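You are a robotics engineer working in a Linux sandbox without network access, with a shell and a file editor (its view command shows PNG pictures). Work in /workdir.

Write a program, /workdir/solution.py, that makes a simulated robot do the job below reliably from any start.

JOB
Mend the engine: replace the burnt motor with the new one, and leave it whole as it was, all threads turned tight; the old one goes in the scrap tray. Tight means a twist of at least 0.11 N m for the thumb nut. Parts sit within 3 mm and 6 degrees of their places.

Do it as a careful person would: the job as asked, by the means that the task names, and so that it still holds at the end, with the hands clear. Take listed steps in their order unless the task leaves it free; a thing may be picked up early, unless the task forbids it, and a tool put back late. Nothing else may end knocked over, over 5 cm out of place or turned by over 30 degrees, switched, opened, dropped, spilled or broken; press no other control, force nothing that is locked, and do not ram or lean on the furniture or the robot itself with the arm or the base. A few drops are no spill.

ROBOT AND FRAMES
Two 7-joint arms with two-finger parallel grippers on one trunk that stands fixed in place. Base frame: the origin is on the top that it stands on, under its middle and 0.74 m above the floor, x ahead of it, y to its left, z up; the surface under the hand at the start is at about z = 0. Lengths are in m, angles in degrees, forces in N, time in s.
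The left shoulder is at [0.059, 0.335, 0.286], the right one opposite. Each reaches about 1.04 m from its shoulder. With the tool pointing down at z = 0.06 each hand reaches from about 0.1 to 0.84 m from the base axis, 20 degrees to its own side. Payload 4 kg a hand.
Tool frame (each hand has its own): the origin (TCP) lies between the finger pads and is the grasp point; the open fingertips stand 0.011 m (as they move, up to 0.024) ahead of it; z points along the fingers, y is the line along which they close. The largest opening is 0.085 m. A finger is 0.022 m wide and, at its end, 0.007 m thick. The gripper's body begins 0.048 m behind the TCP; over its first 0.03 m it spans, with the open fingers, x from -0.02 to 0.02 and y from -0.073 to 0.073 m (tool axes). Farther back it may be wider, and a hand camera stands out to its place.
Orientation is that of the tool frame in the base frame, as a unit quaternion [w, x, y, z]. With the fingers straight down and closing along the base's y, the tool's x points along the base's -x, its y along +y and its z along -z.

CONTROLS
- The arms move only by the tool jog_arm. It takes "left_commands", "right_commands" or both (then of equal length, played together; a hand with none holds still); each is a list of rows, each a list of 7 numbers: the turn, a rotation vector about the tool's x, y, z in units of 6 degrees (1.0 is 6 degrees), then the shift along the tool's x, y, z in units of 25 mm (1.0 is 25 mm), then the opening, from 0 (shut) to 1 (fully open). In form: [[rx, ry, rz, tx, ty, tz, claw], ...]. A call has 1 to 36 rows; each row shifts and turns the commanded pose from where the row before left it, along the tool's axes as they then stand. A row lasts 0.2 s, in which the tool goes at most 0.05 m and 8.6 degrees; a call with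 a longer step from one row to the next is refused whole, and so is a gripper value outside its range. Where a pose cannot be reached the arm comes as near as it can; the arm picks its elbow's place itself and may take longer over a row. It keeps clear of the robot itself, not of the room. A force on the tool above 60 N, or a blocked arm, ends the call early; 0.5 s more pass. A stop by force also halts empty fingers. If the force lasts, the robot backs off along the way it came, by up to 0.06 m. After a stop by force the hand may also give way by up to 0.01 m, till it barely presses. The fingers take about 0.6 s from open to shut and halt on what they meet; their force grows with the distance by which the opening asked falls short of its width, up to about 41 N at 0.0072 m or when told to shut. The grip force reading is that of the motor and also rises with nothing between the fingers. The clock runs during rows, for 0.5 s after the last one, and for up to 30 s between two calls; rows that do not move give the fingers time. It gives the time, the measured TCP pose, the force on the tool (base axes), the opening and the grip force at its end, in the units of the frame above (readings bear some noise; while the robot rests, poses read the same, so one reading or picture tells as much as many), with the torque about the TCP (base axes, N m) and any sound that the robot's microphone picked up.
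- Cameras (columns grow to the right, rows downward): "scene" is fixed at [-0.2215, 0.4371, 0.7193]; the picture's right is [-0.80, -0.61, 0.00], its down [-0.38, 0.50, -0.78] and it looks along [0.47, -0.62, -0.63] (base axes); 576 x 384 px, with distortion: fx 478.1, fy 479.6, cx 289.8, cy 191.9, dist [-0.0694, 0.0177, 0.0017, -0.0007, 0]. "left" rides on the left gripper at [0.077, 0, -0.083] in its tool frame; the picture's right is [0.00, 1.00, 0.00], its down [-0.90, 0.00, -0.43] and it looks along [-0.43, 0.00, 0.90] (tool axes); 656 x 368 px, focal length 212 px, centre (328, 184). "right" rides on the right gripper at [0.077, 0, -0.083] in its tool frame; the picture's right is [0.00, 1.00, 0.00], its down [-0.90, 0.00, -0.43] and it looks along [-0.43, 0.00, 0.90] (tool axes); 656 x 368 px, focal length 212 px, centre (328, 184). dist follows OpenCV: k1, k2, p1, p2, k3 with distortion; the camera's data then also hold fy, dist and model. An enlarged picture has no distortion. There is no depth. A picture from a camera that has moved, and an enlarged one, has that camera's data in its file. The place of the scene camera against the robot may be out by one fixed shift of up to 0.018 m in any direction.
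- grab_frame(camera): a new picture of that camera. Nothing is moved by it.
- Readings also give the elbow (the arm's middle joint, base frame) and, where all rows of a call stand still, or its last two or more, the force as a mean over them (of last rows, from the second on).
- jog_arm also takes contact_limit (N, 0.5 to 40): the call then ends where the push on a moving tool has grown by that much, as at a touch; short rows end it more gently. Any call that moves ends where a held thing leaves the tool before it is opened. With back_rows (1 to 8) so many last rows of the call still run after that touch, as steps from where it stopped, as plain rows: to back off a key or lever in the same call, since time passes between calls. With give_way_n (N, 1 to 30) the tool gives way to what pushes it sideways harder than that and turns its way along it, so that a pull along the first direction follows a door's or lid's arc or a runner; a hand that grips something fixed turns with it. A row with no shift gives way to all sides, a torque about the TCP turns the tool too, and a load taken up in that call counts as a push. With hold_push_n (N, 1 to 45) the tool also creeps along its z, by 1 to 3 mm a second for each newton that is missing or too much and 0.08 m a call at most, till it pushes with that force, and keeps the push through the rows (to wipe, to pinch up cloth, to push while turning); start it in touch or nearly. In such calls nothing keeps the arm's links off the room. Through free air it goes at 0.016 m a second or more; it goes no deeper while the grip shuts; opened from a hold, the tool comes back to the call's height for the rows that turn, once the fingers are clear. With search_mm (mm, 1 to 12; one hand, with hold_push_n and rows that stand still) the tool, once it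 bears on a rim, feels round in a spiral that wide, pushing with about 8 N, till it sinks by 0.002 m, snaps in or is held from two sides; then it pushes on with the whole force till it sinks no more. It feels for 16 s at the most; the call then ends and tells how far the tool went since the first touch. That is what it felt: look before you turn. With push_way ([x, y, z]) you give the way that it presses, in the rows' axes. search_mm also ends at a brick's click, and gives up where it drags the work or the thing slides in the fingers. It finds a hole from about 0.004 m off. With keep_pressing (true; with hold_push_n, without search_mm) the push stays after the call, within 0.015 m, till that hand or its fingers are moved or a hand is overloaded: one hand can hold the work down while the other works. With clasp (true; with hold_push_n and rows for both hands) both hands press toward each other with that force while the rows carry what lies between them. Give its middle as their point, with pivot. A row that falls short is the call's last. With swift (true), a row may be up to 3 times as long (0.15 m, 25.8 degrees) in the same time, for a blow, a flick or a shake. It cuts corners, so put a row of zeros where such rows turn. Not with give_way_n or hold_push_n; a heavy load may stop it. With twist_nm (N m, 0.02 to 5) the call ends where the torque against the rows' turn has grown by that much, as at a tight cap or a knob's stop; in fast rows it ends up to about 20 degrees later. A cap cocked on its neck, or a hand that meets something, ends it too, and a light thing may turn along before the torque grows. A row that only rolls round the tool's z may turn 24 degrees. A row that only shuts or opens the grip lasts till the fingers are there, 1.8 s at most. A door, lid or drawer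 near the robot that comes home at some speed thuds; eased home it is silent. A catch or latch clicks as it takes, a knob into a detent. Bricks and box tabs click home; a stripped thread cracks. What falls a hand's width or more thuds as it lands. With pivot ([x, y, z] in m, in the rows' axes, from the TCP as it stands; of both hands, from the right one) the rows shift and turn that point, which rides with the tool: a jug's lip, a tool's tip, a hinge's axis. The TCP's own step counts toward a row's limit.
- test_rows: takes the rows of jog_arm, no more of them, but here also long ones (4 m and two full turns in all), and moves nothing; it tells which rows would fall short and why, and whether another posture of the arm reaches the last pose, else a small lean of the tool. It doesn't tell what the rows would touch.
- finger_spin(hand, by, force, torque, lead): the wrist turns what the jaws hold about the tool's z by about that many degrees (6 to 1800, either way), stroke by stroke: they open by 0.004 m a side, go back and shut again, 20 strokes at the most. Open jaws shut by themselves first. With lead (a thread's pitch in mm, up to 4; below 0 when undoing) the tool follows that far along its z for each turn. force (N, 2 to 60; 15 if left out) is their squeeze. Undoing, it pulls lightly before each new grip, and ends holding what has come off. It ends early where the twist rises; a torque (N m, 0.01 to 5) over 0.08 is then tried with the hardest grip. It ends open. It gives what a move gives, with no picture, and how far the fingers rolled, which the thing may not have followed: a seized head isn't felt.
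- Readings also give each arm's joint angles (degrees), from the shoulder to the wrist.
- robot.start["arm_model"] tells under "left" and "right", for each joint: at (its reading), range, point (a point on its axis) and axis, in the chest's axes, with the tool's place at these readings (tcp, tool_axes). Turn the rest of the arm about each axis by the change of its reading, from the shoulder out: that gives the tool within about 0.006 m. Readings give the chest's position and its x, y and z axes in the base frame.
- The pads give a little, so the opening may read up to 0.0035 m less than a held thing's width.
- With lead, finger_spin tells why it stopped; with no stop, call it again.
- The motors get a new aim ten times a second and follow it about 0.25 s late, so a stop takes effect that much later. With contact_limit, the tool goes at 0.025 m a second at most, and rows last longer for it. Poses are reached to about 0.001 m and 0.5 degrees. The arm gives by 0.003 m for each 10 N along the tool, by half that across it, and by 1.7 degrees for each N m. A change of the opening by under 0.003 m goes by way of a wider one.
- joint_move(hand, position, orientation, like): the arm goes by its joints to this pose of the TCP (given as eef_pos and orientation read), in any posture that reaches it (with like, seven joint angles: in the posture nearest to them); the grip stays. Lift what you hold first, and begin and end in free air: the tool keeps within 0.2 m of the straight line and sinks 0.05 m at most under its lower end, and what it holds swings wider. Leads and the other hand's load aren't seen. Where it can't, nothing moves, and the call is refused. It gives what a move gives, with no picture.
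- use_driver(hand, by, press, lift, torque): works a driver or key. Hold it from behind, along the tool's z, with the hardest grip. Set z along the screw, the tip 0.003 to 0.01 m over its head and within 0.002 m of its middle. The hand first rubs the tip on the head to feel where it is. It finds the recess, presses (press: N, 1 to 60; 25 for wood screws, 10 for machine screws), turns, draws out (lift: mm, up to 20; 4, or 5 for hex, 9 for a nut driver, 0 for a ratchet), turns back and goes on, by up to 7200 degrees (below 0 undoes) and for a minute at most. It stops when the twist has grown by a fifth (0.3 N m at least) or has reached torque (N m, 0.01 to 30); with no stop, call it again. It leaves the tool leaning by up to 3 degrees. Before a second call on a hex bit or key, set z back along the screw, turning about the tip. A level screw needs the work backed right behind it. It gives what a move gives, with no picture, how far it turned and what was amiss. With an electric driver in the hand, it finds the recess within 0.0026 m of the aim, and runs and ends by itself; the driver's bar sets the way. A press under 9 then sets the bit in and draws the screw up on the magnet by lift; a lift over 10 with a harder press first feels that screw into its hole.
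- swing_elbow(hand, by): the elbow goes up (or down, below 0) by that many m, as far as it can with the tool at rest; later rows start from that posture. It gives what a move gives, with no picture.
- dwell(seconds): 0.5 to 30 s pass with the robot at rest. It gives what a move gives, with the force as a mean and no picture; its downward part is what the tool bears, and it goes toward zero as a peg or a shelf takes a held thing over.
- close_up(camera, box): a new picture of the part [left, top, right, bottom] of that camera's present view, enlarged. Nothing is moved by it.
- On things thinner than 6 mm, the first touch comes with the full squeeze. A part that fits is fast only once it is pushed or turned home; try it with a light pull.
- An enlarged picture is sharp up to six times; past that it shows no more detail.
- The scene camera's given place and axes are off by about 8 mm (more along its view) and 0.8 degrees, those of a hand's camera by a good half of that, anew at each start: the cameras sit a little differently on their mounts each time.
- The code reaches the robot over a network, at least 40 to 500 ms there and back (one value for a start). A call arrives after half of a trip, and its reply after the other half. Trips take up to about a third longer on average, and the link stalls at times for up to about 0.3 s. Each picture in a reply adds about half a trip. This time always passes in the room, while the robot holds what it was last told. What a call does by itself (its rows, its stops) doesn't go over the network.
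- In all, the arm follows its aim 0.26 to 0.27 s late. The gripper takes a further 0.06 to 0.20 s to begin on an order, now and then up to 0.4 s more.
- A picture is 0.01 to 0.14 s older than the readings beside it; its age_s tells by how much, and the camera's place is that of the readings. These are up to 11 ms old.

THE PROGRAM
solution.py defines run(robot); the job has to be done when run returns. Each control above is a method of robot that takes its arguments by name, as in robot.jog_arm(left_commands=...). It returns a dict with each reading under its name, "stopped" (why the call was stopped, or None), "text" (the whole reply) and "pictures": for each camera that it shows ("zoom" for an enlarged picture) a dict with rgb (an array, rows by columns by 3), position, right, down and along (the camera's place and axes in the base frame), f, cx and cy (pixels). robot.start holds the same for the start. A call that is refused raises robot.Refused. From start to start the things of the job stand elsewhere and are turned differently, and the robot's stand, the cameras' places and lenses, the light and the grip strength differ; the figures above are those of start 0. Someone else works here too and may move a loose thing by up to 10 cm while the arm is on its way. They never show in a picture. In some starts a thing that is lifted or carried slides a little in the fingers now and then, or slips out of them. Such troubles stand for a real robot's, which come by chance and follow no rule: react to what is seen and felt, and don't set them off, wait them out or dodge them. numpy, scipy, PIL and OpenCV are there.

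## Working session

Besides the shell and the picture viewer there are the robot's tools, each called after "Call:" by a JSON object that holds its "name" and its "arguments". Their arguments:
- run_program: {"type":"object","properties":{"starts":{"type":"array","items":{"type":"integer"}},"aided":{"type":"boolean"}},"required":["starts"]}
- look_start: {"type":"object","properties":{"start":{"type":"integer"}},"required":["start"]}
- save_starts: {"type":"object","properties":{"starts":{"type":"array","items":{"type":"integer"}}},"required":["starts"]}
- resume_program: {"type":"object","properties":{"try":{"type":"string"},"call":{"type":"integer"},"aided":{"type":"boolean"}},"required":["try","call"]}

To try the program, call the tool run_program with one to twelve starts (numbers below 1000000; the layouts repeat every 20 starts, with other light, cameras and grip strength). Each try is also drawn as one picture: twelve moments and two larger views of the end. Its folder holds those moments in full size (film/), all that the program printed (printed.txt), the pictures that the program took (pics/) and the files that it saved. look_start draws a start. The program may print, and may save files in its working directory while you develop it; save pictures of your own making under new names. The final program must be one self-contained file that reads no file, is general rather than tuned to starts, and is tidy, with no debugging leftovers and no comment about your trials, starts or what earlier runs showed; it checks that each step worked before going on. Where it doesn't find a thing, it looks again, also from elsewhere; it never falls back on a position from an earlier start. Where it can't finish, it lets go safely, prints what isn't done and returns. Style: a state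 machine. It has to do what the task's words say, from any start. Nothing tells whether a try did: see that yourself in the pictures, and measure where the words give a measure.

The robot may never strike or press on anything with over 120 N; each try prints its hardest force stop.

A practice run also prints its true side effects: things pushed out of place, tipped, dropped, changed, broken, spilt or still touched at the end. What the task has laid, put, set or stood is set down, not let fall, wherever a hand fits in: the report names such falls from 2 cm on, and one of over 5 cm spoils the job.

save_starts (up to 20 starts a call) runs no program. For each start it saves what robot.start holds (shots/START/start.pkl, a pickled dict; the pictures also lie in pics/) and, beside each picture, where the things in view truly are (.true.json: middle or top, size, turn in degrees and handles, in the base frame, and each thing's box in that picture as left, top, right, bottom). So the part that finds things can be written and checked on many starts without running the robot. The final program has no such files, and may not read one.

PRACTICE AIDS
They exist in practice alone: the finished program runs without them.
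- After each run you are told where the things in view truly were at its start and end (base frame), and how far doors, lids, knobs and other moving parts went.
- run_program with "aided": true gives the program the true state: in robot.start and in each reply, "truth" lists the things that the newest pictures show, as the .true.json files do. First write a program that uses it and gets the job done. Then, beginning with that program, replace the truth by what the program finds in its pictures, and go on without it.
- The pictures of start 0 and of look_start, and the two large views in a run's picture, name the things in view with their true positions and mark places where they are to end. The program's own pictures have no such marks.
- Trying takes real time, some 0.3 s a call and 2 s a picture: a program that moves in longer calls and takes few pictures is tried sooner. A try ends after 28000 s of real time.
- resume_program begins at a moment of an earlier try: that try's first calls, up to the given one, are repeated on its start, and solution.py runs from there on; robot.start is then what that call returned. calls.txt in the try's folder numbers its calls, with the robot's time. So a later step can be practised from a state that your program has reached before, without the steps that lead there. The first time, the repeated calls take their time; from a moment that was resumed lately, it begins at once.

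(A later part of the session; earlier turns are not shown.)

```bash
cd /workdir && cat src/e_hand.py src/g_sight.py
```

```text
# -------------------------------------------------------------------- hand

UPPER_ARM, FOREARM = 0.421, 0.314
WIDEST = 0.085
PITCH = 0.0008
DOWN = np.diag([1.0, -1.0, -1.0])


def pointing(place, yaw, lean=(0, 0)):
    """A tool pose: fingers down with the camera's side toward yaw, then leant over."""
    return frame(place, turn([*lean, 0]) @ turn([0, 0, yaw]) @ DOWN)


def stance(pose, near):
    """A tool pose as place, yaw and lean, with the yaw counted to lie closest to near."""
    axis = np.cross(-UP, pose[:3, 2])
    lean = unit(axis) * np.degrees(np.arctan2(np.linalg.norm(axis), -pose[2, 2]))
    yaw = heading(turn(-lean) @ pose[:3, :3])
    return np.r_[pose[:3, 3], near + wrap(yaw - near), lean[:2]]


class Hand:
    """One arm and its gripper."""

    def __init__(self, robot, side):
        self.robot, self.side = robot, side
        self.sign = 1 if side == 'left' else -1
        self.shoulder = np.array([0.06, 0.33 * self.sign, 0.286])
        self.read(robot.start)
        self.width = min(self.opening, WIDEST)

    def read(self, reply):
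        w, x, y, z = reply[self.side + '_orientation']
        self.pose = frame(reply[self.side + '_eef_pos'], Rotation.from_quat([x, y, z, w]).as_matrix())
        self.opening = reply[self.side + '_opening']
        self.joints = reply[self.side + '_joint angles']
        self.elbow = np.array(reply[self.side + '_elbow'])
        self.yaw = stance(self.pose, self.bearing(self.pose) - self.sign * self.joints[6])[3]
        return reply

    def to_wrist(self, pose):
        return carry(pose, (0, 0, -0.31)) - self.shoulder

    def bearing(self, pose):
        """The yaw at which the wrist is in the middle of its range."""
        x, y, _ = self.to_wrist(pose)
        return np.degrees(np.arctan2(y, x))

    def forearm(self, pose):
        """Points along the forearm's middle line, with the elbow up."""
        wrist = self.to_wrist(pose)
        span, way = np.linalg.norm(wrist), unit(wrist)
        along = (UPPER_ARM ** 2 - FOREARM ** 2 + span ** 2) / (2 * span)
        elbow = along * way + np.sqrt(max(UPPER_ARM ** 2 - along ** 2, 0)) * unit(UP - way[2] * way)
        return self.shoulder + np.linspace(wrist, elbow, 8)

    def in_range(self, pose):
        return 0.255 < np.linalg.norm(self.to_wrist(pose)) < 0.715

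    def handy(self, pose):
        """Whether the arm comes to a pose with its elbow up and its wrist not wound too far."""
        *_, yaw, lean_x, lean_y = stance(pose, 0)
        return self.in_range(pose) and abs(wrap(yaw - self.bearing(pose))) < 166 - np.hypot(lean_x, lean_y)

    def course(self, goals, step=0.035, rate=7.5):
        """The poses, one for each row, that lead from here through the goals."""
        poses, here = [], stance(self.pose, self.yaw)
        for goal in goals:
            there = stance(goal, here[3])
            if abs(there[3] - self.bearing(goal)) > 183:
                there = stance(goal, self.bearing(goal))
            way = there - here
            count = max(np.linalg.norm(way[:3]) / step, (abs(way[3]) + np.hypot(*way[4:])) / rate)
            stops = np.linspace(here, there, 2 + int(count - 1e-6))[1:]
            poses += [pointing(stop[:3], stop[3], stop[4:]) for stop in stops]
            here = there
        return poses

    def row(self, rotation=(0, 0, 0), move=(0, 0, 0)):
        return [*(float(v) / 6 for v in rotation), *(float(v) / 0.025 for v in move),
                float(np.clip(self.width / WIDEST, 0, 1))]

    def rows(self, poses):
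        steps = [inverse(a) @ b for a, b in zip([self.pose, *poses], poses)]
        return [self.row(turn_of(step[:3, :3]), step[:3, 3]) for step in steps]

    def call(self, control, **arguments):
        try:
            return getattr(self.robot, control)(**arguments)
        except self.robot.Refused as refusal:
            raise Trouble(f'{control} was refused: {refusal}') from None

    def play(self, rows, **options):
        """Runs rows; gives the reason if they were stopped."""
        return self.read(self.call('jog_arm', **{self.side + '_commands': rows}, **options))['stopped']

    def go(self, *goals, step=0.035, **options):
        """Moves through the goals; gives the reason if the move was stopped."""
        while goals:
            poses = self.course(goals, step * 1.001, 7.51)
            stopped = self.play(self.rows(poses[:36]), **options)
            if stopped:
                return stopped
            goals = poses[36:]
        return None

    def reach(self, *goals, **options):
        """Moves through the goals and makes sure of having come to the last."""
        for _ in range(3):
            stopped = self.go(*goals, **options)
            distance, angle = apart(self.pose, goals[-1])
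            if distance < 0.003 and angle < 1.5:
                return
            if stopped or distance > 0.03:
                break
            goals = goals[-1:]
        raise Trouble(f'the hand did not get there ({stopped or "out of reach"})')

    def settle(self, goal, within=0.0007):
        for _ in range(4):
            distance, angle = apart(self.pose, goal)
            if distance < within and angle < 0.7:
                return
            self.go(goal)

    def can_reach(self, *goals):
        poses = self.course(goals, 0.08, 20)
        rows = self.rows(poses[::-1 - len(poses) // 37][::-1])
        with suppress(Trouble):
            return 'every row is in reach' in self.call('test_rows', **{self.side + '_commands': rows})['text']
        return False

    def raise_elbow(self):
        """Swings the elbow back up if it has drifted to one side."""
        aside = np.cross(unit(self.to_wrist(self.pose) * (1, 1, 0)), self.elbow - self.shoulder)[2]
        if abs(aside) > 0.1:
            with suppress(Trouble):
                self.read(self.call('swing_elbow', hand=self.side, by=0.3))

    def contorted(self):
        """Whether the shoulder, the upper arm or the forearm has got twisted round, which narrows the reach."""
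        return any(np.abs(self.joints[:5:2]) > (150, 110, 110))

    def untwisting_pose(self):
        """A pose at which the upper arm stands upright, so that it can twist with the tool at rest."""
        bearing = self.bearing(self.pose)
        place = self.shoulder + turn((0, 0, bearing))[:, 0] * 0.29
        return pointing((*place[:2], 0.28), bearing)

    def untwist(self):
        x, y, z, w = Rotation.from_matrix(self.pose[:3, :3]).as_quat()
        self.read(self.call('joint_move', hand=self.side, position=self.pose[:3, 3].tolist(),
                            orientation=[w, x, y, z], like=[-self.bearing(self.pose), 2, 0, 110, 0, 68, 0]))

    def grip(self, width):
        self.width = min(width, WIDEST)
        self.play([self.row()])

    def roll(self, angle, rate, lead=0.0, **options):
        """Rolls about the tool's z, following a thread; gives the angle that it went."""
        count = 1 + int(abs(angle) / rate - 1e-6)
        before = self.yaw
        self.play([self.row((0, 0, angle / count), (0, 0, lead * angle / 360 / count))] * count, **options)
        return abs(self.yaw - before)

    def feel_in(self):
        """Presses lightly and feels round for the place where the load sinks in."""
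        self.play([self.row()] * 2, hold_push_n=8, search_mm=3)

    def tighten(self, torque):
        """Turns what lies between the fingers till it takes the torque; tells whether it did."""
        reply = self.read(self.call('finger_spin', hand=self.side, by=120, force=20, torque=torque,
                                    lead=1000 * PITCH))
        self.width = min(self.opening, WIDEST)
        return 'rose to the torque' in reply['text']


# ----------------------------------------------------------------- looking

class Worker:
    """The left hand at the bench: it travels, looks and measures."""

    def __init__(self, robot):
        self.hand = Hand(robot, 'left')
        self.bench = Bench(self.hand)
        self.lens = Picture(robot.grab_frame(camera='left')['pictures']['left'])
        self.camera = inverse(self.hand.pose) @ self.lens.given
        self.mount, self.gain = np.eye(4), 1.0
        self.searches = []     # places that were searched in vain, and from where
        self.shunned = []      # tool poses on the way to which the hand was stopped

    def slipped(self):
        return self.hand.opening < 0.5 * self.bench.hold.width

    def back_off(self):
        """Rises till the hand and its load stand clear of everything, with the elbow up."""
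        heights = np.arange(0, 0.15, 0.005)
        rooms = []
        for height in heights:
            rooms.append(min(self.bench.room(raised(self.hand.pose, height), self.bench.others()), CLEAR))
            if rooms[-1] == CLEAR:
                break
        if np.argmax(rooms):
            start = self.hand.pose
            stopped = self.hand.go(raised(start, heights[np.argmax(rooms)]), step=0.005, contact_limit=7)
            if stopped and self.bench.held and not self.slipped():
                self.hand.go(start, step=0.005, contact_limit=7)
                raise Stuck('it does not lift')
            if stopped:
                raise Trouble(f'the hand did not rise ({stopped})')
        self.hand.raise_elbow()

    def withdraw(self):
        self.hand.go(self.bench.hover(self.hand.pose), step=0.005, contact_limit=7)

    def route(self, goal, *further):
        """A clear way to a pose that the arm can follow, and go on from; or None."""
        routes = islice(self.bench.routes(goal), 8)
        return next((poses for poses in routes if self.hand.can_reach(*poses, *further)), None)

    def travel(self, goal, width=None):
        self.back_off()
        if width is not None:
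            self.hand.width = min(width, WIDEST)
        route = self.route(goal)
        if route is None and self.hand.contorted():
            self.straighten_arm()
            route = self.route(goal)
        if route is None:
            raise Trouble('there is no clear way for the hand')
        self.hand.reach(*route)

    def straighten_arm(self):
        if self.hand.contorted():
            self.back_off()
            route = self.route(self.hand.untwisting_pose())
            if route:
                self.hand.reach(*route)
                with suppress(Trouble):
                    self.hand.untwist()

    def first_in_reach(self, choices, tool_for):
        """The first of the choices whose tool pose the hand can come to; or None."""
        self.back_off()
        tried = []
        for choice in choices:
            tool = tool_for(choice)
            if count_near(tool, self.shunned, 0.004) < 2 and not count_near(tool, tried, 0.02):
                if self.route(self.bench.hover(tool), tool):
                    return choice
                tried.append(tool)
                if len(tried) > 15:
                    break
        return None

    def look(self, points, margin=0.015):
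        """A picture of the part of the view that holds the points."""
        self.lens.pose = self.hand.pose @ self.camera @ self.mount
        size, pixels = self.lens.size, self.lens.project(points)
        margin *= self.lens.pixels_per_metre(points.mean(0))
        low, high = np.clip([pixels.min(0) - margin, pixels.max(0) + margin], 0, size)
        span = size * np.clip(((high - low) / size).max(), 0.2, 1)
        corner = np.clip((low + high - span) / 2, 0, size - span)
        reply = self.hand.call('close_up', camera='left', box=[round(v) for v in (*corner, *corner + span)])
        return Picture(reply['pictures']['zoom'], self.mount, [(gripper(self.hand.opening), self.hand.pose)], self.gain)

    def look_at(self, thing, margin=0.015):
        return self.look(carry(thing.pose, thing.shape.points), margin)

    def viewpoint(self, point, heights, eyes=()):
        """The nearest tool pose from which a point is seen, and not as from any of the eyes."""
        bench, hand = self.bench, self.hand
        self.back_off()
        others, choices = bench.others(), []
        top = np.r_[point[:2], max(point[2], bench.floor(point[None])[0] + 0.005)]
        for yaw, height, ahead, aside in product(range(0, 360, 45), heights, (0, -0.04, 0.04), (0.05, -0.05)):
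            tool = shift(*point, yaw=heading(bench.board.pose) + yaw) @ pointing((ahead, aside, height), 0)
            swing = abs(stance(tool, hand.bearing(tool))[3] - hand.yaw)
            cost = apart(tool, hand.pose)[0] + 0.001 * swing + 3 * height + 2 * abs(ahead) + 0.05 * (yaw % 180 > 0)
            choices.append((cost, tool))
        for _, tool in sorted(choices, key=lambda choice: choice[0]):
            eye = carry(tool, self.camera[:3, 3])
            if hand.handy(tool) and \
                    all(unit(eye - point) @ unit(other - point) < 0.91 for other in eyes) and \
                    not any(shape.hides(pose, top[None], eye)[0] for shape, pose in others) and \
                    bench.hand_room(tool, WIDEST, others + bench.zones()) >= CLEAR and self.route(tool):
                return tool
        return None

    def two_views(self, points, margin=0.015):
        middle, pictures = (points.min(0) + points.max(0)) / 2, []
        for _ in range(2):
            tool = self.viewpoint(middle, (0.11, 0.15, 0.2, 0.26), [picture.eye for picture in pictures])
            if tool is None:
                raise NoView('there is no place to look from')
            self.travel(tool, WIDEST)
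            pictures.append(self.look(points, margin))
        return pictures

    def fits(self, thing, guesses, pictures, freedom, **options):
        """The best matches of a thing to the pictures, as (mark, pose) pairs."""
        for picture in pictures:
            picture.blockers = picture.own_blockers + self.bench.others(thing)
        return best_of(thing.shape, guesses, pictures, freedom, **options) or [(0.0, None)]

    def confirm(self, thing, pictures, freedom=FLAT, radius=0.018):
        """Measures a thing close to where it is taken to be; tells whether it is there."""
        mark, pose = self.fits(thing, [thing.pose[None], *thing.guesses_near(radius)], pictures, freedom, keep=2)[0]
        if mark >= SURE:
            self.place(thing, pose)
        return mark >= SURE

    def place(self, thing, pose):
        if thing is self.bench.chassis:
            self.bench.move_engine(pose)
        else:
            thing.pose = pose

    def locate(self, thing, places, pictures, freedom, blur, leeway):
        """Matches of a thing that lies at one of the places or sits on the studs, the best first.

        leeway is how deep a match may cut into other things.
        """
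        bench = self.bench
        guesses = thing.guesses_at(np.c_[places[:, :2], bench.floor(places, thing)][bench.vacant(places, thing)])
        found = self.fits(thing, guesses, pictures, freedom, blur=blur, keep=4, tries=60)
        found = [(mark, pose) for mark, pose in found
                 if mark and gap_between(thing.shape, pose, bench.others(thing)) > -leeway]
        for part in (bench.burnt, *bench.stack):
            seat = part.middle(bench.home(part))
            if part.shape is thing.shape and np.linalg.norm((places - seat)[:, :2], axis=1).min() < 0.04:
                found += self.fits(thing, self.perches(part), pictures, FREE, blur=blur, keep=2)
        return sorted(((mark, pose) for mark, pose in found if mark and bench.vacant(thing.middle(pose)[None], thing)),
                      key=lambda pair: -pair[0])

    def perches(self, part):
        """Poses of a part over its seat: hanging on the studs, or come down askew on them."""
        home = self.bench.home(part)
        lifts = np.arange(0, STUD_TIP + 0.003 - home[2, 3], 0.003)
        guesses = [np.array([raised(home, lift) for lift in lifts])]
        if part in self.bench.layers:
            offsets = list(product(np.arange(-6, 7) * 0.005, np.arange(-2, 3) * 0.005, lifts[::2]))
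            places, yaws = carry(home, part.shape.centre + offsets), heading(home) + np.arange(-12, 13, 3)
            guesses += [lattice(places, yaws, twist([0, 0, 0, 0, pitch, 0]) @ shift(*-part.shape.centre))
                        for pitch in range(-24, 25, 6)]
        return guesses

    def sightings(self, thing, picture, centre, radius):
        """Poses at which a picture seems to show a thing, the most likely first."""
        places = disc(centre, radius, 0.004)
        places[:, 2] = self.bench.floor(places, thing) + 0.012
        picture.blockers = picture.own_blockers + self.bench.others(thing)
        places = places[picture.clear(places)]
        likeness = np.max([picture.likeness(colour) for colour in thing.colours], 0)
        tinted = places[picture.sample(likeness, picture.project(places)) > 0.4]
        if not len(tinted):
            return []
        places = places[cKDTree(tinted[:, :2]).query(places[:, :2])[0] < 0.022]
        poses = []
        for mark, pose in self.locate(thing, places, [picture], FLAT, 0.003, 0.0125):
            if mark >= LIKELY and all(np.linalg.norm(thing.middle(pose) - thing.middle(seen)) > 0.01 for seen in poses):
                poses.append(pose)
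        return poses

    def inspect(self, thing, pose):
        """Takes a close look at a sighting from two sides; gives a mark and a pose."""
        pictures = self.two_views(carry(pose, thing.shape.points), 0.025)
        found = self.locate(thing, disc(thing.middle(pose), 0.015, 0.003), pictures, FREE, 0.002, 0.008)
        if not found or found[0][0] < SURE:
            return 0.0, None
        mark, pose = found[0]
        if getattr(thing, 'reversible', False):
            pose = min(pose, pose @ shift(yaw=180), key=lambda way: apart(way, thing.last)[1])
        return mark, self.levelled(thing, pose, pictures)

    def levelled(self, thing, pose, pictures):
        """The pose laid flat on what is under it, if the pictures agree with that."""
        least = match(thing.shape, pose, pictures) - 0.1
        for level in np.unique(self.bench.floor(carry(pose, thing.shape.points), thing).round(4)):
            flat = thing.settled(pose, level)
            if abs(thing.middle(flat)[2] - thing.middle(pose)[2]) < 0.0025 and apart(pose, flat)[1] < 9:
                flat = refine(thing.shape, flat, pictures, FLAT, 0.001)
                if match(thing.shape, flat, pictures) > least:
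                    return flat
        return pose

    def search(self, thing):
        """Searches round the place where a thing was last, and then all over the bench."""
        last = thing.middle(thing.last)
        lookouts = carry(self.bench.board.pose,
                         [(-0.15, 0, 0), (0, 0.1, 0), (0.1, 0, 0), (-0.35, 0.15, 0), (-0.43, 0.35, 0)])
        checked, best = [], (0.0, None)
        self.bench.glimpses = [(thing.shape, thing.last)]
        for centre in [last * (1, 1, 0), *sorted(lookouts, key=lambda place: np.linalg.norm(place - last))]:
            eyes = [eye for place, eye in self.searches if np.linalg.norm(place - centre) < 0.05]
            tool = self.viewpoint(centre, (0.24, 0.3, 0.36), eyes)
            if tool is None:
                continue
            self.travel(tool, WIDEST)
            picture = self.look(disc(centre, 0.15, 0.03))
            self.searches.append((centre, picture.eye))
            sightings = self.sightings(thing, picture, centre, 0.2)[:4]
            self.bench.glimpses += [(thing.shape, pose) for pose in sightings]
            for pose in sightings:
                if best[0] < CERTAIN and all(np.linalg.norm(thing.middle(pose) - place) > 0.015 for place in checked):
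                    checked.append(thing.middle(pose))
                    with suppress(NoView):
                        best = max(best, self.inspect(thing, pose), key=lambda pair: pair[0])
            if best[0] > (SURE + CERTAIN) / 2:
                break
        if best[0] < SURE:
            raise Trouble(f'the {thing.name} is not to be seen')
        thing.pose, self.bench.glimpses = best[1], []
        self.searches.clear()

    def seatings(self, part, pads, play):
        """Matches of the held part as it was taken, and slid by up to play or turned between the pads."""
        pictures = [self.look_at(part, play)]
        slides = np.array([shift(x, 0, z) for x in np.arange(-play, play + 0.001, 0.002)
                           for z in np.arange(-0.004, 0.015, 0.002)])
        guesses = [pads @ slides @ twist([0, 0, 0, 0, pitch, 0]) @ inverse(pads) @ part.pose
                   for pitch in (0, -5, 5, -10, 10, -17, 17, -25, 25, -35, 35)]
        same = self.fits(part, [part.pose[None]], pictures, (0.7, 0.1, 0.1, 0.1, 0.2, 0.1), blur=0.001, pivot=pads)
        moved = self.fits(part, [part.pose[None], *guesses], pictures, (3, 0.4, 3, 0.5, 5, 0.7), keep=1, pivot=pads)
        return same + [(mark - 0.03 - min(np.dot(slid(pads, part.pose, pose), (5, 0.008)), 0.15), pose)
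                       for mark, pose in moved if mark >= SURE]

    def check_hold(self):
        """Measures how the held part sits in the fingers; tells whether it has stayed put."""
        part, hold, hand = self.bench.held, self.bench.hold, self.hand
        part.pose, pads = hand.pose @ inverse(hold.tool), hand.pose @ shift(z=0.014)
        found = self.seatings(part, pads, 0.012)
        if part in (self.bench.motor, *self.bench.layers) and all(mark < CERTAIN for mark, _ in found):
            found += self.seatings(part, pads, part.shape.radius + 0.01)
        mark, pose = max(found, key=lambda pair: pair[0])
        distance, angle = slid(pads, part.pose, pose)
        ready = hold.ready and mark >= LIKELY and distance < 0.015 and angle < 10
        part.pose, self.bench.hold = pose, Hold(inverse(pose) @ hand.pose, hold.width, ready)
        return distance < 0.002 and angle < 2 and ready == hold.ready
```

```bash
cd /workdir && cat src/f_bench.py
```

```text
# ------------------------------------------------------------------- bench

CLEAR = 0.012          # gap kept from everything while travelling
CRUISE = 0.045         # height at which a load is carried where nothing is in the way
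SPREAD = 0.016         # how much wider than a part the fingers open
NARROW = 0.007         # the same where there is little room
FLAT = (4, 4, 0.3, 0.3, 0.3, 4)
FREE = (4, 4, 4, 8, 8, 8)
UPRIGHT, ON_SIDE, OVERTURNED = [(0, 0, 0)], [(90, 0, 0), (-90, 0, 0)], [(180, 0, 0)]
ON_END, TIPPING = [(0, -90, 0), (0, 90, 0)], [(0, -76, 0), (0, 76, 0)]

# The line along which the fingers close, the width there, its middle, and how far
# the fingertips go past that middle; in the part's frame and in mm.
Grip = namedtuple('Grip', 'axis width middle overlap')
# The tool's pose in the part's frame, the width between the fingers, and whether
# the part can be fitted from this hold.
Hold = namedtuple('Hold', 'tool width ready')
Rest = namedtuple('Rest', 'pose steps')


class Thing:
    """Something on the bench.  Its pose is None while that is not known.

    rests are the ways in which it can lie, grouped by the number of times that it then
    has to be turned over to stand upright.
    """

    def __init__(self, name, shape, colours='', rests=(UPRIGHT,), pose=None):
        self.name, self.shape, self.colours = name, shape, colours.split()
        self.rests = [Rest(self.grounded(twist([0, 0, 0, *rotation])), steps)
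                      for steps, group in enumerate(rests) for rotation in group]
        self.pose, self.last = pose, None

    def grounded(self, pose):
        """The pose moved so that the thing lies on the level zero, over the origin."""
        x, y, _ = carry(pose, self.shape.centre)
        return shift(-x, -y, -self.shape.lowest(pose)) @ pose

    def middle(self, pose=None):
        return carry(self.pose if pose is None else pose, self.shape.centre)

    def rest_near(self, pose):
        return max(self.rests, key=lambda rest: rest.pose[2, :3] @ pose[2, :3])

    def guesses_at(self, places):
        """The poses in which it may be found at the places; on its end only if it was so before."""
        yaws = np.arange(0, 360, np.clip(np.degrees(0.0045 / self.shape.radius), 3, 12))
        return [lattice(places, yaws, rest.pose) for rest in self.rests
                if abs(rest.pose[2, 0]) < 0.5 or rest is self.rest_near(self.last)]

    def guesses_near(self, radius):
        return [around(self.pose, radius, 4)]

    def settled(self, pose, level):
        """The pose on a level that is nearest to a pose and in which the thing lies still."""
        rest = self.rest_near(pose).pose
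        return shift(*self.middle(pose)[:2], level, heading(pose @ inverse(rest))) @ rest

    def lose(self):
        if self.pose is not None:
            self.pose, self.last = None, self.pose


class Part(Thing):
    """A part of the engine.

    level is its place in the stack and home its pose in the engine's frame; spot is where
    it is laid aside if there is room, in the service board's frame.
    """

    def __init__(self, name, shape, colours, level, home, spot, grips, rests, reversible=False):
        super().__init__(name, shape, colours, rests)
        self.level, self.home, self.spot, self.grips = level, home, (*spot, 0), grips
        self.reversible = reversible
        self.fallen = False

    def can_fit_from(self, grip):
        return grip is self.grips[0]

    def setting(self, tool):
        """How the part is set down most nearly upright from a hold.

        Gives a cost, the rest that it comes to, and its pose as the fingers open.
        """
        ways = []
        for rest in self.rests:
            hand = rest.pose @ tool
            pitch = np.degrees(np.arctan2(hand[2, 0], -hand[2, 2]))
            excess = pitch - np.clip(pitch, -35 if hand[2, 3] < 0.055 else -52, 52)
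            cost = 90 * rest.steps + abs(excess) + 9 * max(abs(excess) - 15, 0) + 900 * max(abs(hand[2, 1]) - 0.2, 0)
            ways.append((cost, rest, -excess * hand[:3, 1]))
        cost, rest, tipping = min(ways, key=lambda way: way[0])
        return cost, rest, self.grounded(frame(axes=turn(tipping)) @ rest.pose)

    def holds(self, pose):
        """The ways to hold the part as it lies, with their costs, the most useful first."""
        ways = []
        for grip in self.grips:
            axis, middle = np.array(grip.axis, float), np.array(grip.middle) / 1000
            top = unit(UP - axis[2] * axis) if axis[2] < 1 else np.array([1.0, 0, 0])
            backs = Rotation.from_rotvec(np.radians(np.arange(0, 360, 5))[:, None] * axis).apply(top)
            for back, side in product(backs[backs @ pose[2, :3] > 0.62], (-1, 1)):
                axes = np.c_[np.cross(back, side * axis), side * axis, -back]
                ready = self.can_fit_from(grip) and back[2] > 0.999
                cost = 0 if ready else 100 + self.setting(frame(middle, axes))[0] + 150 * (0 < axis[2] < 1)
                cost += 20 * (1 - back @ pose[2, :3]) + 300 * abs(middle - self.shape.centre)[0] + (side > 0)
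                ways.append((cost, grip, frame(middle, axes), ready))
        for cost, grip, tool, ready in sorted(ways, key=lambda way: way[0]):
            width, slant = grip.width / 1000, (pose @ tool)[2, 0]
            offsets = [0, 5, -5] + [7 * np.sign(slant), 9 * np.sign(slant)] * bool(abs(slant) > 0.4)
            for along, overlap in product(offsets, [*np.arange(grip.overlap, 2.5, -2)[:4], 2]):
                yield cost, Hold(tool @ shift(along / 1000, 0, overlap / 1000 - fingertip(width)), width, ready)


class Nut(Part):
    TURNS = 6.1

    def __init__(self, name, x, spot):
        spokes = [turn((0, 0, yaw))[0] for yaw in range(0, 360, 30)]
        grips = [Grip(spoke, 22, (0, 0, 11), 9) for spoke in spokes[:6]] + [Grip(UP, 16, (0, 0, 8), 7)]
        grips += [Grip(unit(spoke + rise * UP), 23.5, (0, 0, 10), 7) for spoke in spokes for rise in (0.58, 1.73)]
        super().__init__(name, NUT, 'brass', 5, shift(x / 1000, 0, 0.106), spot, grips,
                         (UPRIGHT, [90 * spoke for spoke in spokes], OVERTURNED))
        self.turns, self.tight = self.TURNS, False

    def guesses_at(self, places):
        ways = [(0, 0), (180, 0), *product((60, 90), range(0, 360, 30))]
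        return [lattice(places, [yaw], self.grounded(twist([0, 0, 0, lean, 0, 0]))) for lean, yaw in ways]

    def guesses_near(self, radius):
        """A loose nut looks much the same from either side, so both are tried."""
        overturned = self.pose @ twist([0, 0, 0.016, 180, 0, 0])
        return [around(self.pose, radius)] + [around(overturned, radius)] * (not self.turns)

    def can_fit_from(self, grip):
        return grip.axis[2] == 0


def bar_grips(width, z, overlap):
    return [Grip((0, 1, 0), width, (x, 0, z), overlap) for x in (0, 22, -22, 42, -42)]


class Bench:
    """What stands where, and where there is room for the hand."""

    def __init__(self, hand):
        self.hand = hand
        across, along = (0, 1, 0), (1, 0, 0)
        motor_grips = [Grip(across, 24, (0, 0, 15), 7), Grip(along, 64, (-1, 0, 15), 6),
                       Grip(UP, 26, (0, 0, 13), 7)]
        self.burnt = Part('burnt motor', BURNT_MOTOR, 'dark', 0, shift(z=0.043), (-0.48, 0.15), motor_grips,
                          [UPRIGHT + ON_SIDE + OVERTURNED])
        self.motor = Part('new motor', NEW_MOTOR, 'blue brass', 0, shift(z=0.043), (-0.48, 0.15), motor_grips,
                          (UPRIGHT, ON_SIDE, OVERTURNED))
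        self.nuts = [Nut('front nut', STUD, (-0.36, 0.29)), Nut('rear nut', -STUD, (-0.36, 0.24))]
        self.body = Part('body', BODY, 'blue', 4, shift(z=0.043), (-0.455, 0.435),
                         [Grip(across, 42, (-31, 0, 50), 12.4), Grip(across, 42, (-31, 0, 13), 12.4),
                          Grip(UP, 63, (-31, 17, 31.5), 12), Grip(UP, 63, (-31, -17, 31.5), 12)],
                         (UPRIGHT, ON_END[:1], ON_SIDE + OVERTURNED))
        self.layers = [
            Part('clamp', CLAMP, 'orange', 1, shift(z=0.059), (-0.46, 0.23),
                 [*bar_grips(24, 12.5, 5.5), Grip(UP, 5, (0, 0, 12.5), 4),
                  Grip(across, 24, (47, 0, 4), 4), Grip(across, 24, (-47, 0, 4), 4)],
                 (UPRIGHT, ON_END, ON_SIDE + OVERTURNED), reversible=True),
            Part('ballast block', BALLAST, 'grey', 2, shift(z=0.074), (-0.46, 0.283),
                 [*bar_grips(34, 6, 4), Grip(UP, 12, (0, 0, 6), 4)],
                 (UPRIGHT, ON_END, ON_SIDE[:1]), reversible=True),
            Part('circuit board', CIRCUIT, 'green', 3, shift(z=0.086), (-0.46, 0.34),
                 bar_grips(30, 8, 6), (UPRIGHT, TIPPING, OVERTURNED), reversible=True),
            self.body]
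        self.stack = [self.motor, *self.layers, *self.nuts[::-1]]
        self.chassis = Thing('chassis', CHASSIS, 'dark')
        self.tray = Thing('scrap tray', TRAY, 'red')
        self.board = Thing('service board', SERVICE_BOARD)
        self.leaflet = Thing('leaflet', LEAFLET)
        self.wall = Thing('wall', WALL)
        self.robot = Thing('robot', ROBOT_FOOT, pose=np.eye(4))
        self.things = [self.robot, self.wall, self.leaflet, self.board, self.tray, self.chassis,
                       self.burnt, *self.stack]
        self.held, self.hold = None, None
        self.spare_room = None
        self.glimpses = []     # shapes and poses at which a lost thing may be

    def others(self, *left_out):
        return [(thing.shape, thing.pose) for thing in self.things
                if thing.pose is not None and thing is not self.held and thing not in left_out]

    def floor(self, places, *left_out):
        """The height of what a thing would lie on at each place."""
        bearers = self.others(self.leaflet, self.wall, self.robot, *left_out)
        return np.max([np.zeros(len(places)), *(shape.top(pose, places) for shape, pose in bearers)], 0)

    def vacant(self, places, thing):
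        """Whether each place is clear of the known things that look just like a thing."""
        twins = [thing.middle(pose) for shape, pose in self.others(thing) if shape is thing.shape]
        return np.all([np.ones(len(places), bool),
                       *(np.linalg.norm((places - twin)[:, :2], axis=1) > 0.015 for twin in twins)], 0)

    def home(self, part):
        return self.chassis.pose @ part.home

    def at_home(self, part):
        if part.pose is None or part is self.held:
            return False
        step = inverse(self.home(part)) @ part.pose
        angle = tilt(step) / 2 if part in self.nuts else np.linalg.norm(turn_of(step[:3, :3]))
        return np.hypot(*step[:2, 3]) < 0.0024 and abs(step[2, 3]) < 0.0017 and angle < 4

    def on_engine(self, part):
        if part.pose is None or part is self.held:
            return False
        x, y, z = carry(inverse(self.chassis.pose), part.middle())
        return -0.14 < x < 0.08 and abs(y) < 0.035 and z > 0.04

    def in_tray(self, part):
        if part.pose is None or self.tray.pose is None or part is self.held:
            return False
        x, y, z = carry(inverse(self.tray.pose), part.middle())
        return abs(x) < 0.033 and abs(y) < 0.042 and z < 0.022

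    def in_place(self, part):
        """Whether a part has been put where it is to end."""
        if part in self.nuts:
            return part.tight
        return not part.fallen and (self.in_tray(part) if part is self.burnt else self.at_home(part))

    def astray(self, part):
        """Whether a part lies overturned, or has fallen to where it may hide or hinder another."""
        if part.pose is None or part is self.held:
            return False
        return part.rest_near(part.pose).steps > 0 or part.fallen and not (
            self.bare(part, part.pose) and gap_between(part.shape, part.pose, self.others(part)) > 0.015)

    def laid(self, part, pose):
        return part.settled(pose, self.floor(part.middle(pose)[None], part)[0])

    def move_engine(self, pose):
        for part in (self.burnt, *self.stack):
            if self.on_engine(part):
                part.pose = pose @ inverse(self.chassis.pose) @ part.pose
        self.chassis.pose = pose

    @staticmethod
    def gap(shapes, others):
        return min(min(gap_between(shape, pose, others), shape.lowest(pose)) for shape, pose in shapes)

    def hand_room(self, tool, opening, others):
        return self.gap([(gripper(opening), tool), (WRIST, tool)], others)

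    def zones(self):
        """Spaces that the hand keeps out of where it can: the body may have come down askew on the studs."""
        zones = [(LEAFLET_ZONE, self.leaflet.pose), *self.glimpses]
        zones += [(ENGINE_ZONE, self.chassis.pose)] * (self.body.pose is None)
        return [(shape, pose) for shape, pose in zones if pose is not None]

    def room(self, tool, others):
        """The gap round the hand, with its load, at a pose."""
        least = self.hand_room(tool, max(self.hand.opening, self.hand.width), others)
        if self.held:
            least = min(least, self.gap([(self.held.shape, tool @ inverse(self.hold.tool))], others))
        return least

    def ways(self, goal):
        """Ways to a tool pose, as lists of poses; the shortest first, and with a load the lowest."""
        start, direct = self.hand.pose, self.hand.course([goal])
        *_, yaw, lean_x, lean_y = stance(direct[len(direct) // 2], self.hand.yaw)

        def gate(place):
            bearing = self.hand.bearing(pointing(place, yaw, (lean_x, lean_y)))
            return pointing(place, np.clip(yaw, bearing - 165, bearing + 165), (lean_x, lean_y))

        def ends(level):
            return [[raised(end, level - end[2, 3])] if level > end[2, 3] + 0.005 else [] for end in (start, goal)]

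        def cost(poses):
            places = np.array([pose[:3, 3] for pose in (start, *poses)])
            heights = (places[1:, 2] + places[:-1, 2]) / 2
            return np.linalg.norm(np.diff(places, axis=0), axis=1) @ (1 + 8 * heights * bool(self.held))

        ways, highest = [[goal]], max(start[2, 3], goal[2, 3])
        levels = [highest] + [z for z in (0.14, 0.2, 0.27, 0.38) if z > highest]
        if self.held:
            cruise = CRUISE + max(end[2, 3] - self.held.shape.lowest(end @ inverse(self.hold.tool))
                                  for end in (start, goal))
            first, last = ends(cruise)
            ways += [[*first, raised(pose, cruise - pose[2, 3]), *last, goal] for pose in direct[1:-1:2]]
            levels.append(cruise)
        for level in levels:
            first, last = ends(level)
            ways.append([*first, *last, goal])
            for middle in map(gate, product((0.2, 0.28, 0.36), (0.1, 0.25, 0.38, 0.5), [level])):
                ways += [[middle, goal]] + [[*first, middle, *last, goal]] * bool(first or last)
        return sorted(ways, key=cost)

    def routes(self, goal):
        """Those ways to a tool pose that are clear."""
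        groups = [self.others(), *([zone] for zone in self.zones())]
        margins = [min(CLEAR, self.room(self.hand.pose, group), self.room(goal, group)) - 0.002 for group in groups]
        for poses in self.ways(goal):
            course = self.hand.course(poses, 0.02)
            if all(self.hand.in_range(pose) for pose in course[2:]) and \
                    all(self.room(pose, group) >= margin for pose in course[3::6] + course
                        for group, margin in zip(groups, margins)):
                yield poses

    @staticmethod
    def hover(tool):
        """The pose from which the hand looks at a part and goes in."""
        return tool @ shift(z=-np.clip(0.135 - tool[2, 3], 0.045, 0.085))

    def usable(self, tool, opening, others, margin):
        """Whether the hand can come to a pose and go away from it."""
        hover, zone = self.hover(tool), [(LEAFLET_ZONE, self.leaflet.pose)]
        stages = [tool + (hover - tool) * share for share in (0, 0.25, 0.5, 0.75, 1)]
        return self.hand.handy(tool) and self.hand.in_range(hover) and all(
            self.hand_room(stage, opening, others) >= margin and gap_between(WRIST, stage, zone) >= margin
            and LEAFLET_ZONE.gap(self.leaflet.pose, self.hand.forearm(stage)).min() > 0.055 for stage in stages)

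    def free_holds(self, part, pose, dearest=np.inf, spread=SPREAD, margin=0.0012, without=None):
        """The holds for which there is room, the most useful first."""
        others = self.others(part, without)
        for cost, hold in part.holds(pose):
            if cost > dearest:
                return
            tool = pose @ hold.tool
            if self.usable(tool, hold.width + spread, others + [(part.shape, pose)], margin) and \
                    self.hand_room(tool, hold.width, others) >= margin - 0.002 and \
                    self.hand_room(part.setting(hold.tool)[2] @ hold.tool, hold.width, []) >= -0.001:
                yield hold

    def neighbour_in_the_way(self, part):
        """A loose part that keeps the fingers from a part; or None."""
        loose = [other for other in (self.burnt, *self.stack)
                 if other is not part and other.pose is not None and not self.at_home(other)
                 and np.linalg.norm(other.middle() - part.middle()) < 0.22]
        return next((other for other in loose if any(self.free_holds(part, part.pose, without=other))
                     and any(self.free_holds(other, other.pose, spread=NARROW))), None)

    def drags(self, part):
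        """Where the shut fingers can press on a part, and the shift that brings it into the open."""
        others, middle = self.others(part), part.middle()
        top = (*middle[:2], part.shape.top(part.pose, middle[None])[0] + fingertip(0))
        lifted = raised(part.pose, 0.002)
        wedged = min(gap_between(part.shape, lifted, others), 0) - 0.0005
        for distance, way in product((0.03, 0.05, 0.07), range(0, 360, 45)):
            step = turn((0, 0, heading(self.board.pose) + way))[:, 0] * distance
            stages = [shift(*step * share) for share in (0.1, 0.3, 0.6, 1)]
            end = self.laid(part, stages[-1] @ part.pose)
            if all(gap_between(part.shape, stage @ lifted, others) >= wedged for stage in stages) and \
                    gap_between(part.shape, raised(end, 0.002), others) >= 0 and any(self.free_holds(part, end)):
                for yaw in range(0, 360, 45):
                    tool = pointing(top, heading(self.board.pose) + yaw)
                    if all(self.usable(stage @ tool, 0, others, 0.002) for stage in (np.eye(4), *stages)):
                        yield tool, step

    def bare(self, part, pose):
        """Whether the table looked bare where the part would lie."""
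        picture = self.spare_room
        points = carry(pose, part.shape.points[::3]) * (1, 1, 0)
        pixels = picture.project(points + 0.015 * unit(points - points.mean(0)))
        slopes = picture.sample(picture.slopes(1.4), pixels)
        return (picture.shows(pixels) & (picture.sample(picture.likeness('grey'), pixels) > 0.5)
                & (slopes[:, 0] + slopes[:, 2] < 0.1)).all()

    def can_let_go(self, pose, others):
        tool, opening = pose @ self.hold.tool, self.hold.width + SPREAD
        return self.usable(tool, opening, others, min(0.0012, self.hand_room(tool, opening, []) - 0.0005))

    def free_places(self):
        """Poses on the table at which the held part can be let go; first those where it is well taken up."""
        part, others = self.held, self.others()
        _, rest, lying = part.setting(self.hold.tool)
        spot, awkward = carry(self.board.pose, part.spot) * (1, 1, 0), []
        places = sorted(disc(spot, 0.2, 0.015), key=lambda place: np.linalg.norm(place - spot))
        for place, yaw in product(places, (0, 180, 90, -90)):
            site = shift(*place, yaw=heading(self.board.pose) + yaw)
            pose = site @ rest.pose
            if self.bare(part, pose) and gap_between(part.shape, pose, others) >= 0.02 and \
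                    self.can_let_go(site @ lying, others):
                if any(self.free_holds(part, pose, 99 + max(90 * rest.steps - 40, 0))):
                    yield site @ lying
                else:
                    awkward.append(site @ lying)
            if len(awkward) > 80:
                break
        yield from awkward

    def tray_places(self):
        """Poses in the scrap tray at which the held part can be let go."""
        lying, others = self.held.setting(self.hold.tool)[2], self.others()
        poses = [self.tray.pose @ shift(0, 0, 0.004, yaw) @ lying for yaw in (0, 180, 90, -90)]
        return [pose for pose in poses if self.can_let_go(pose, others)]
```

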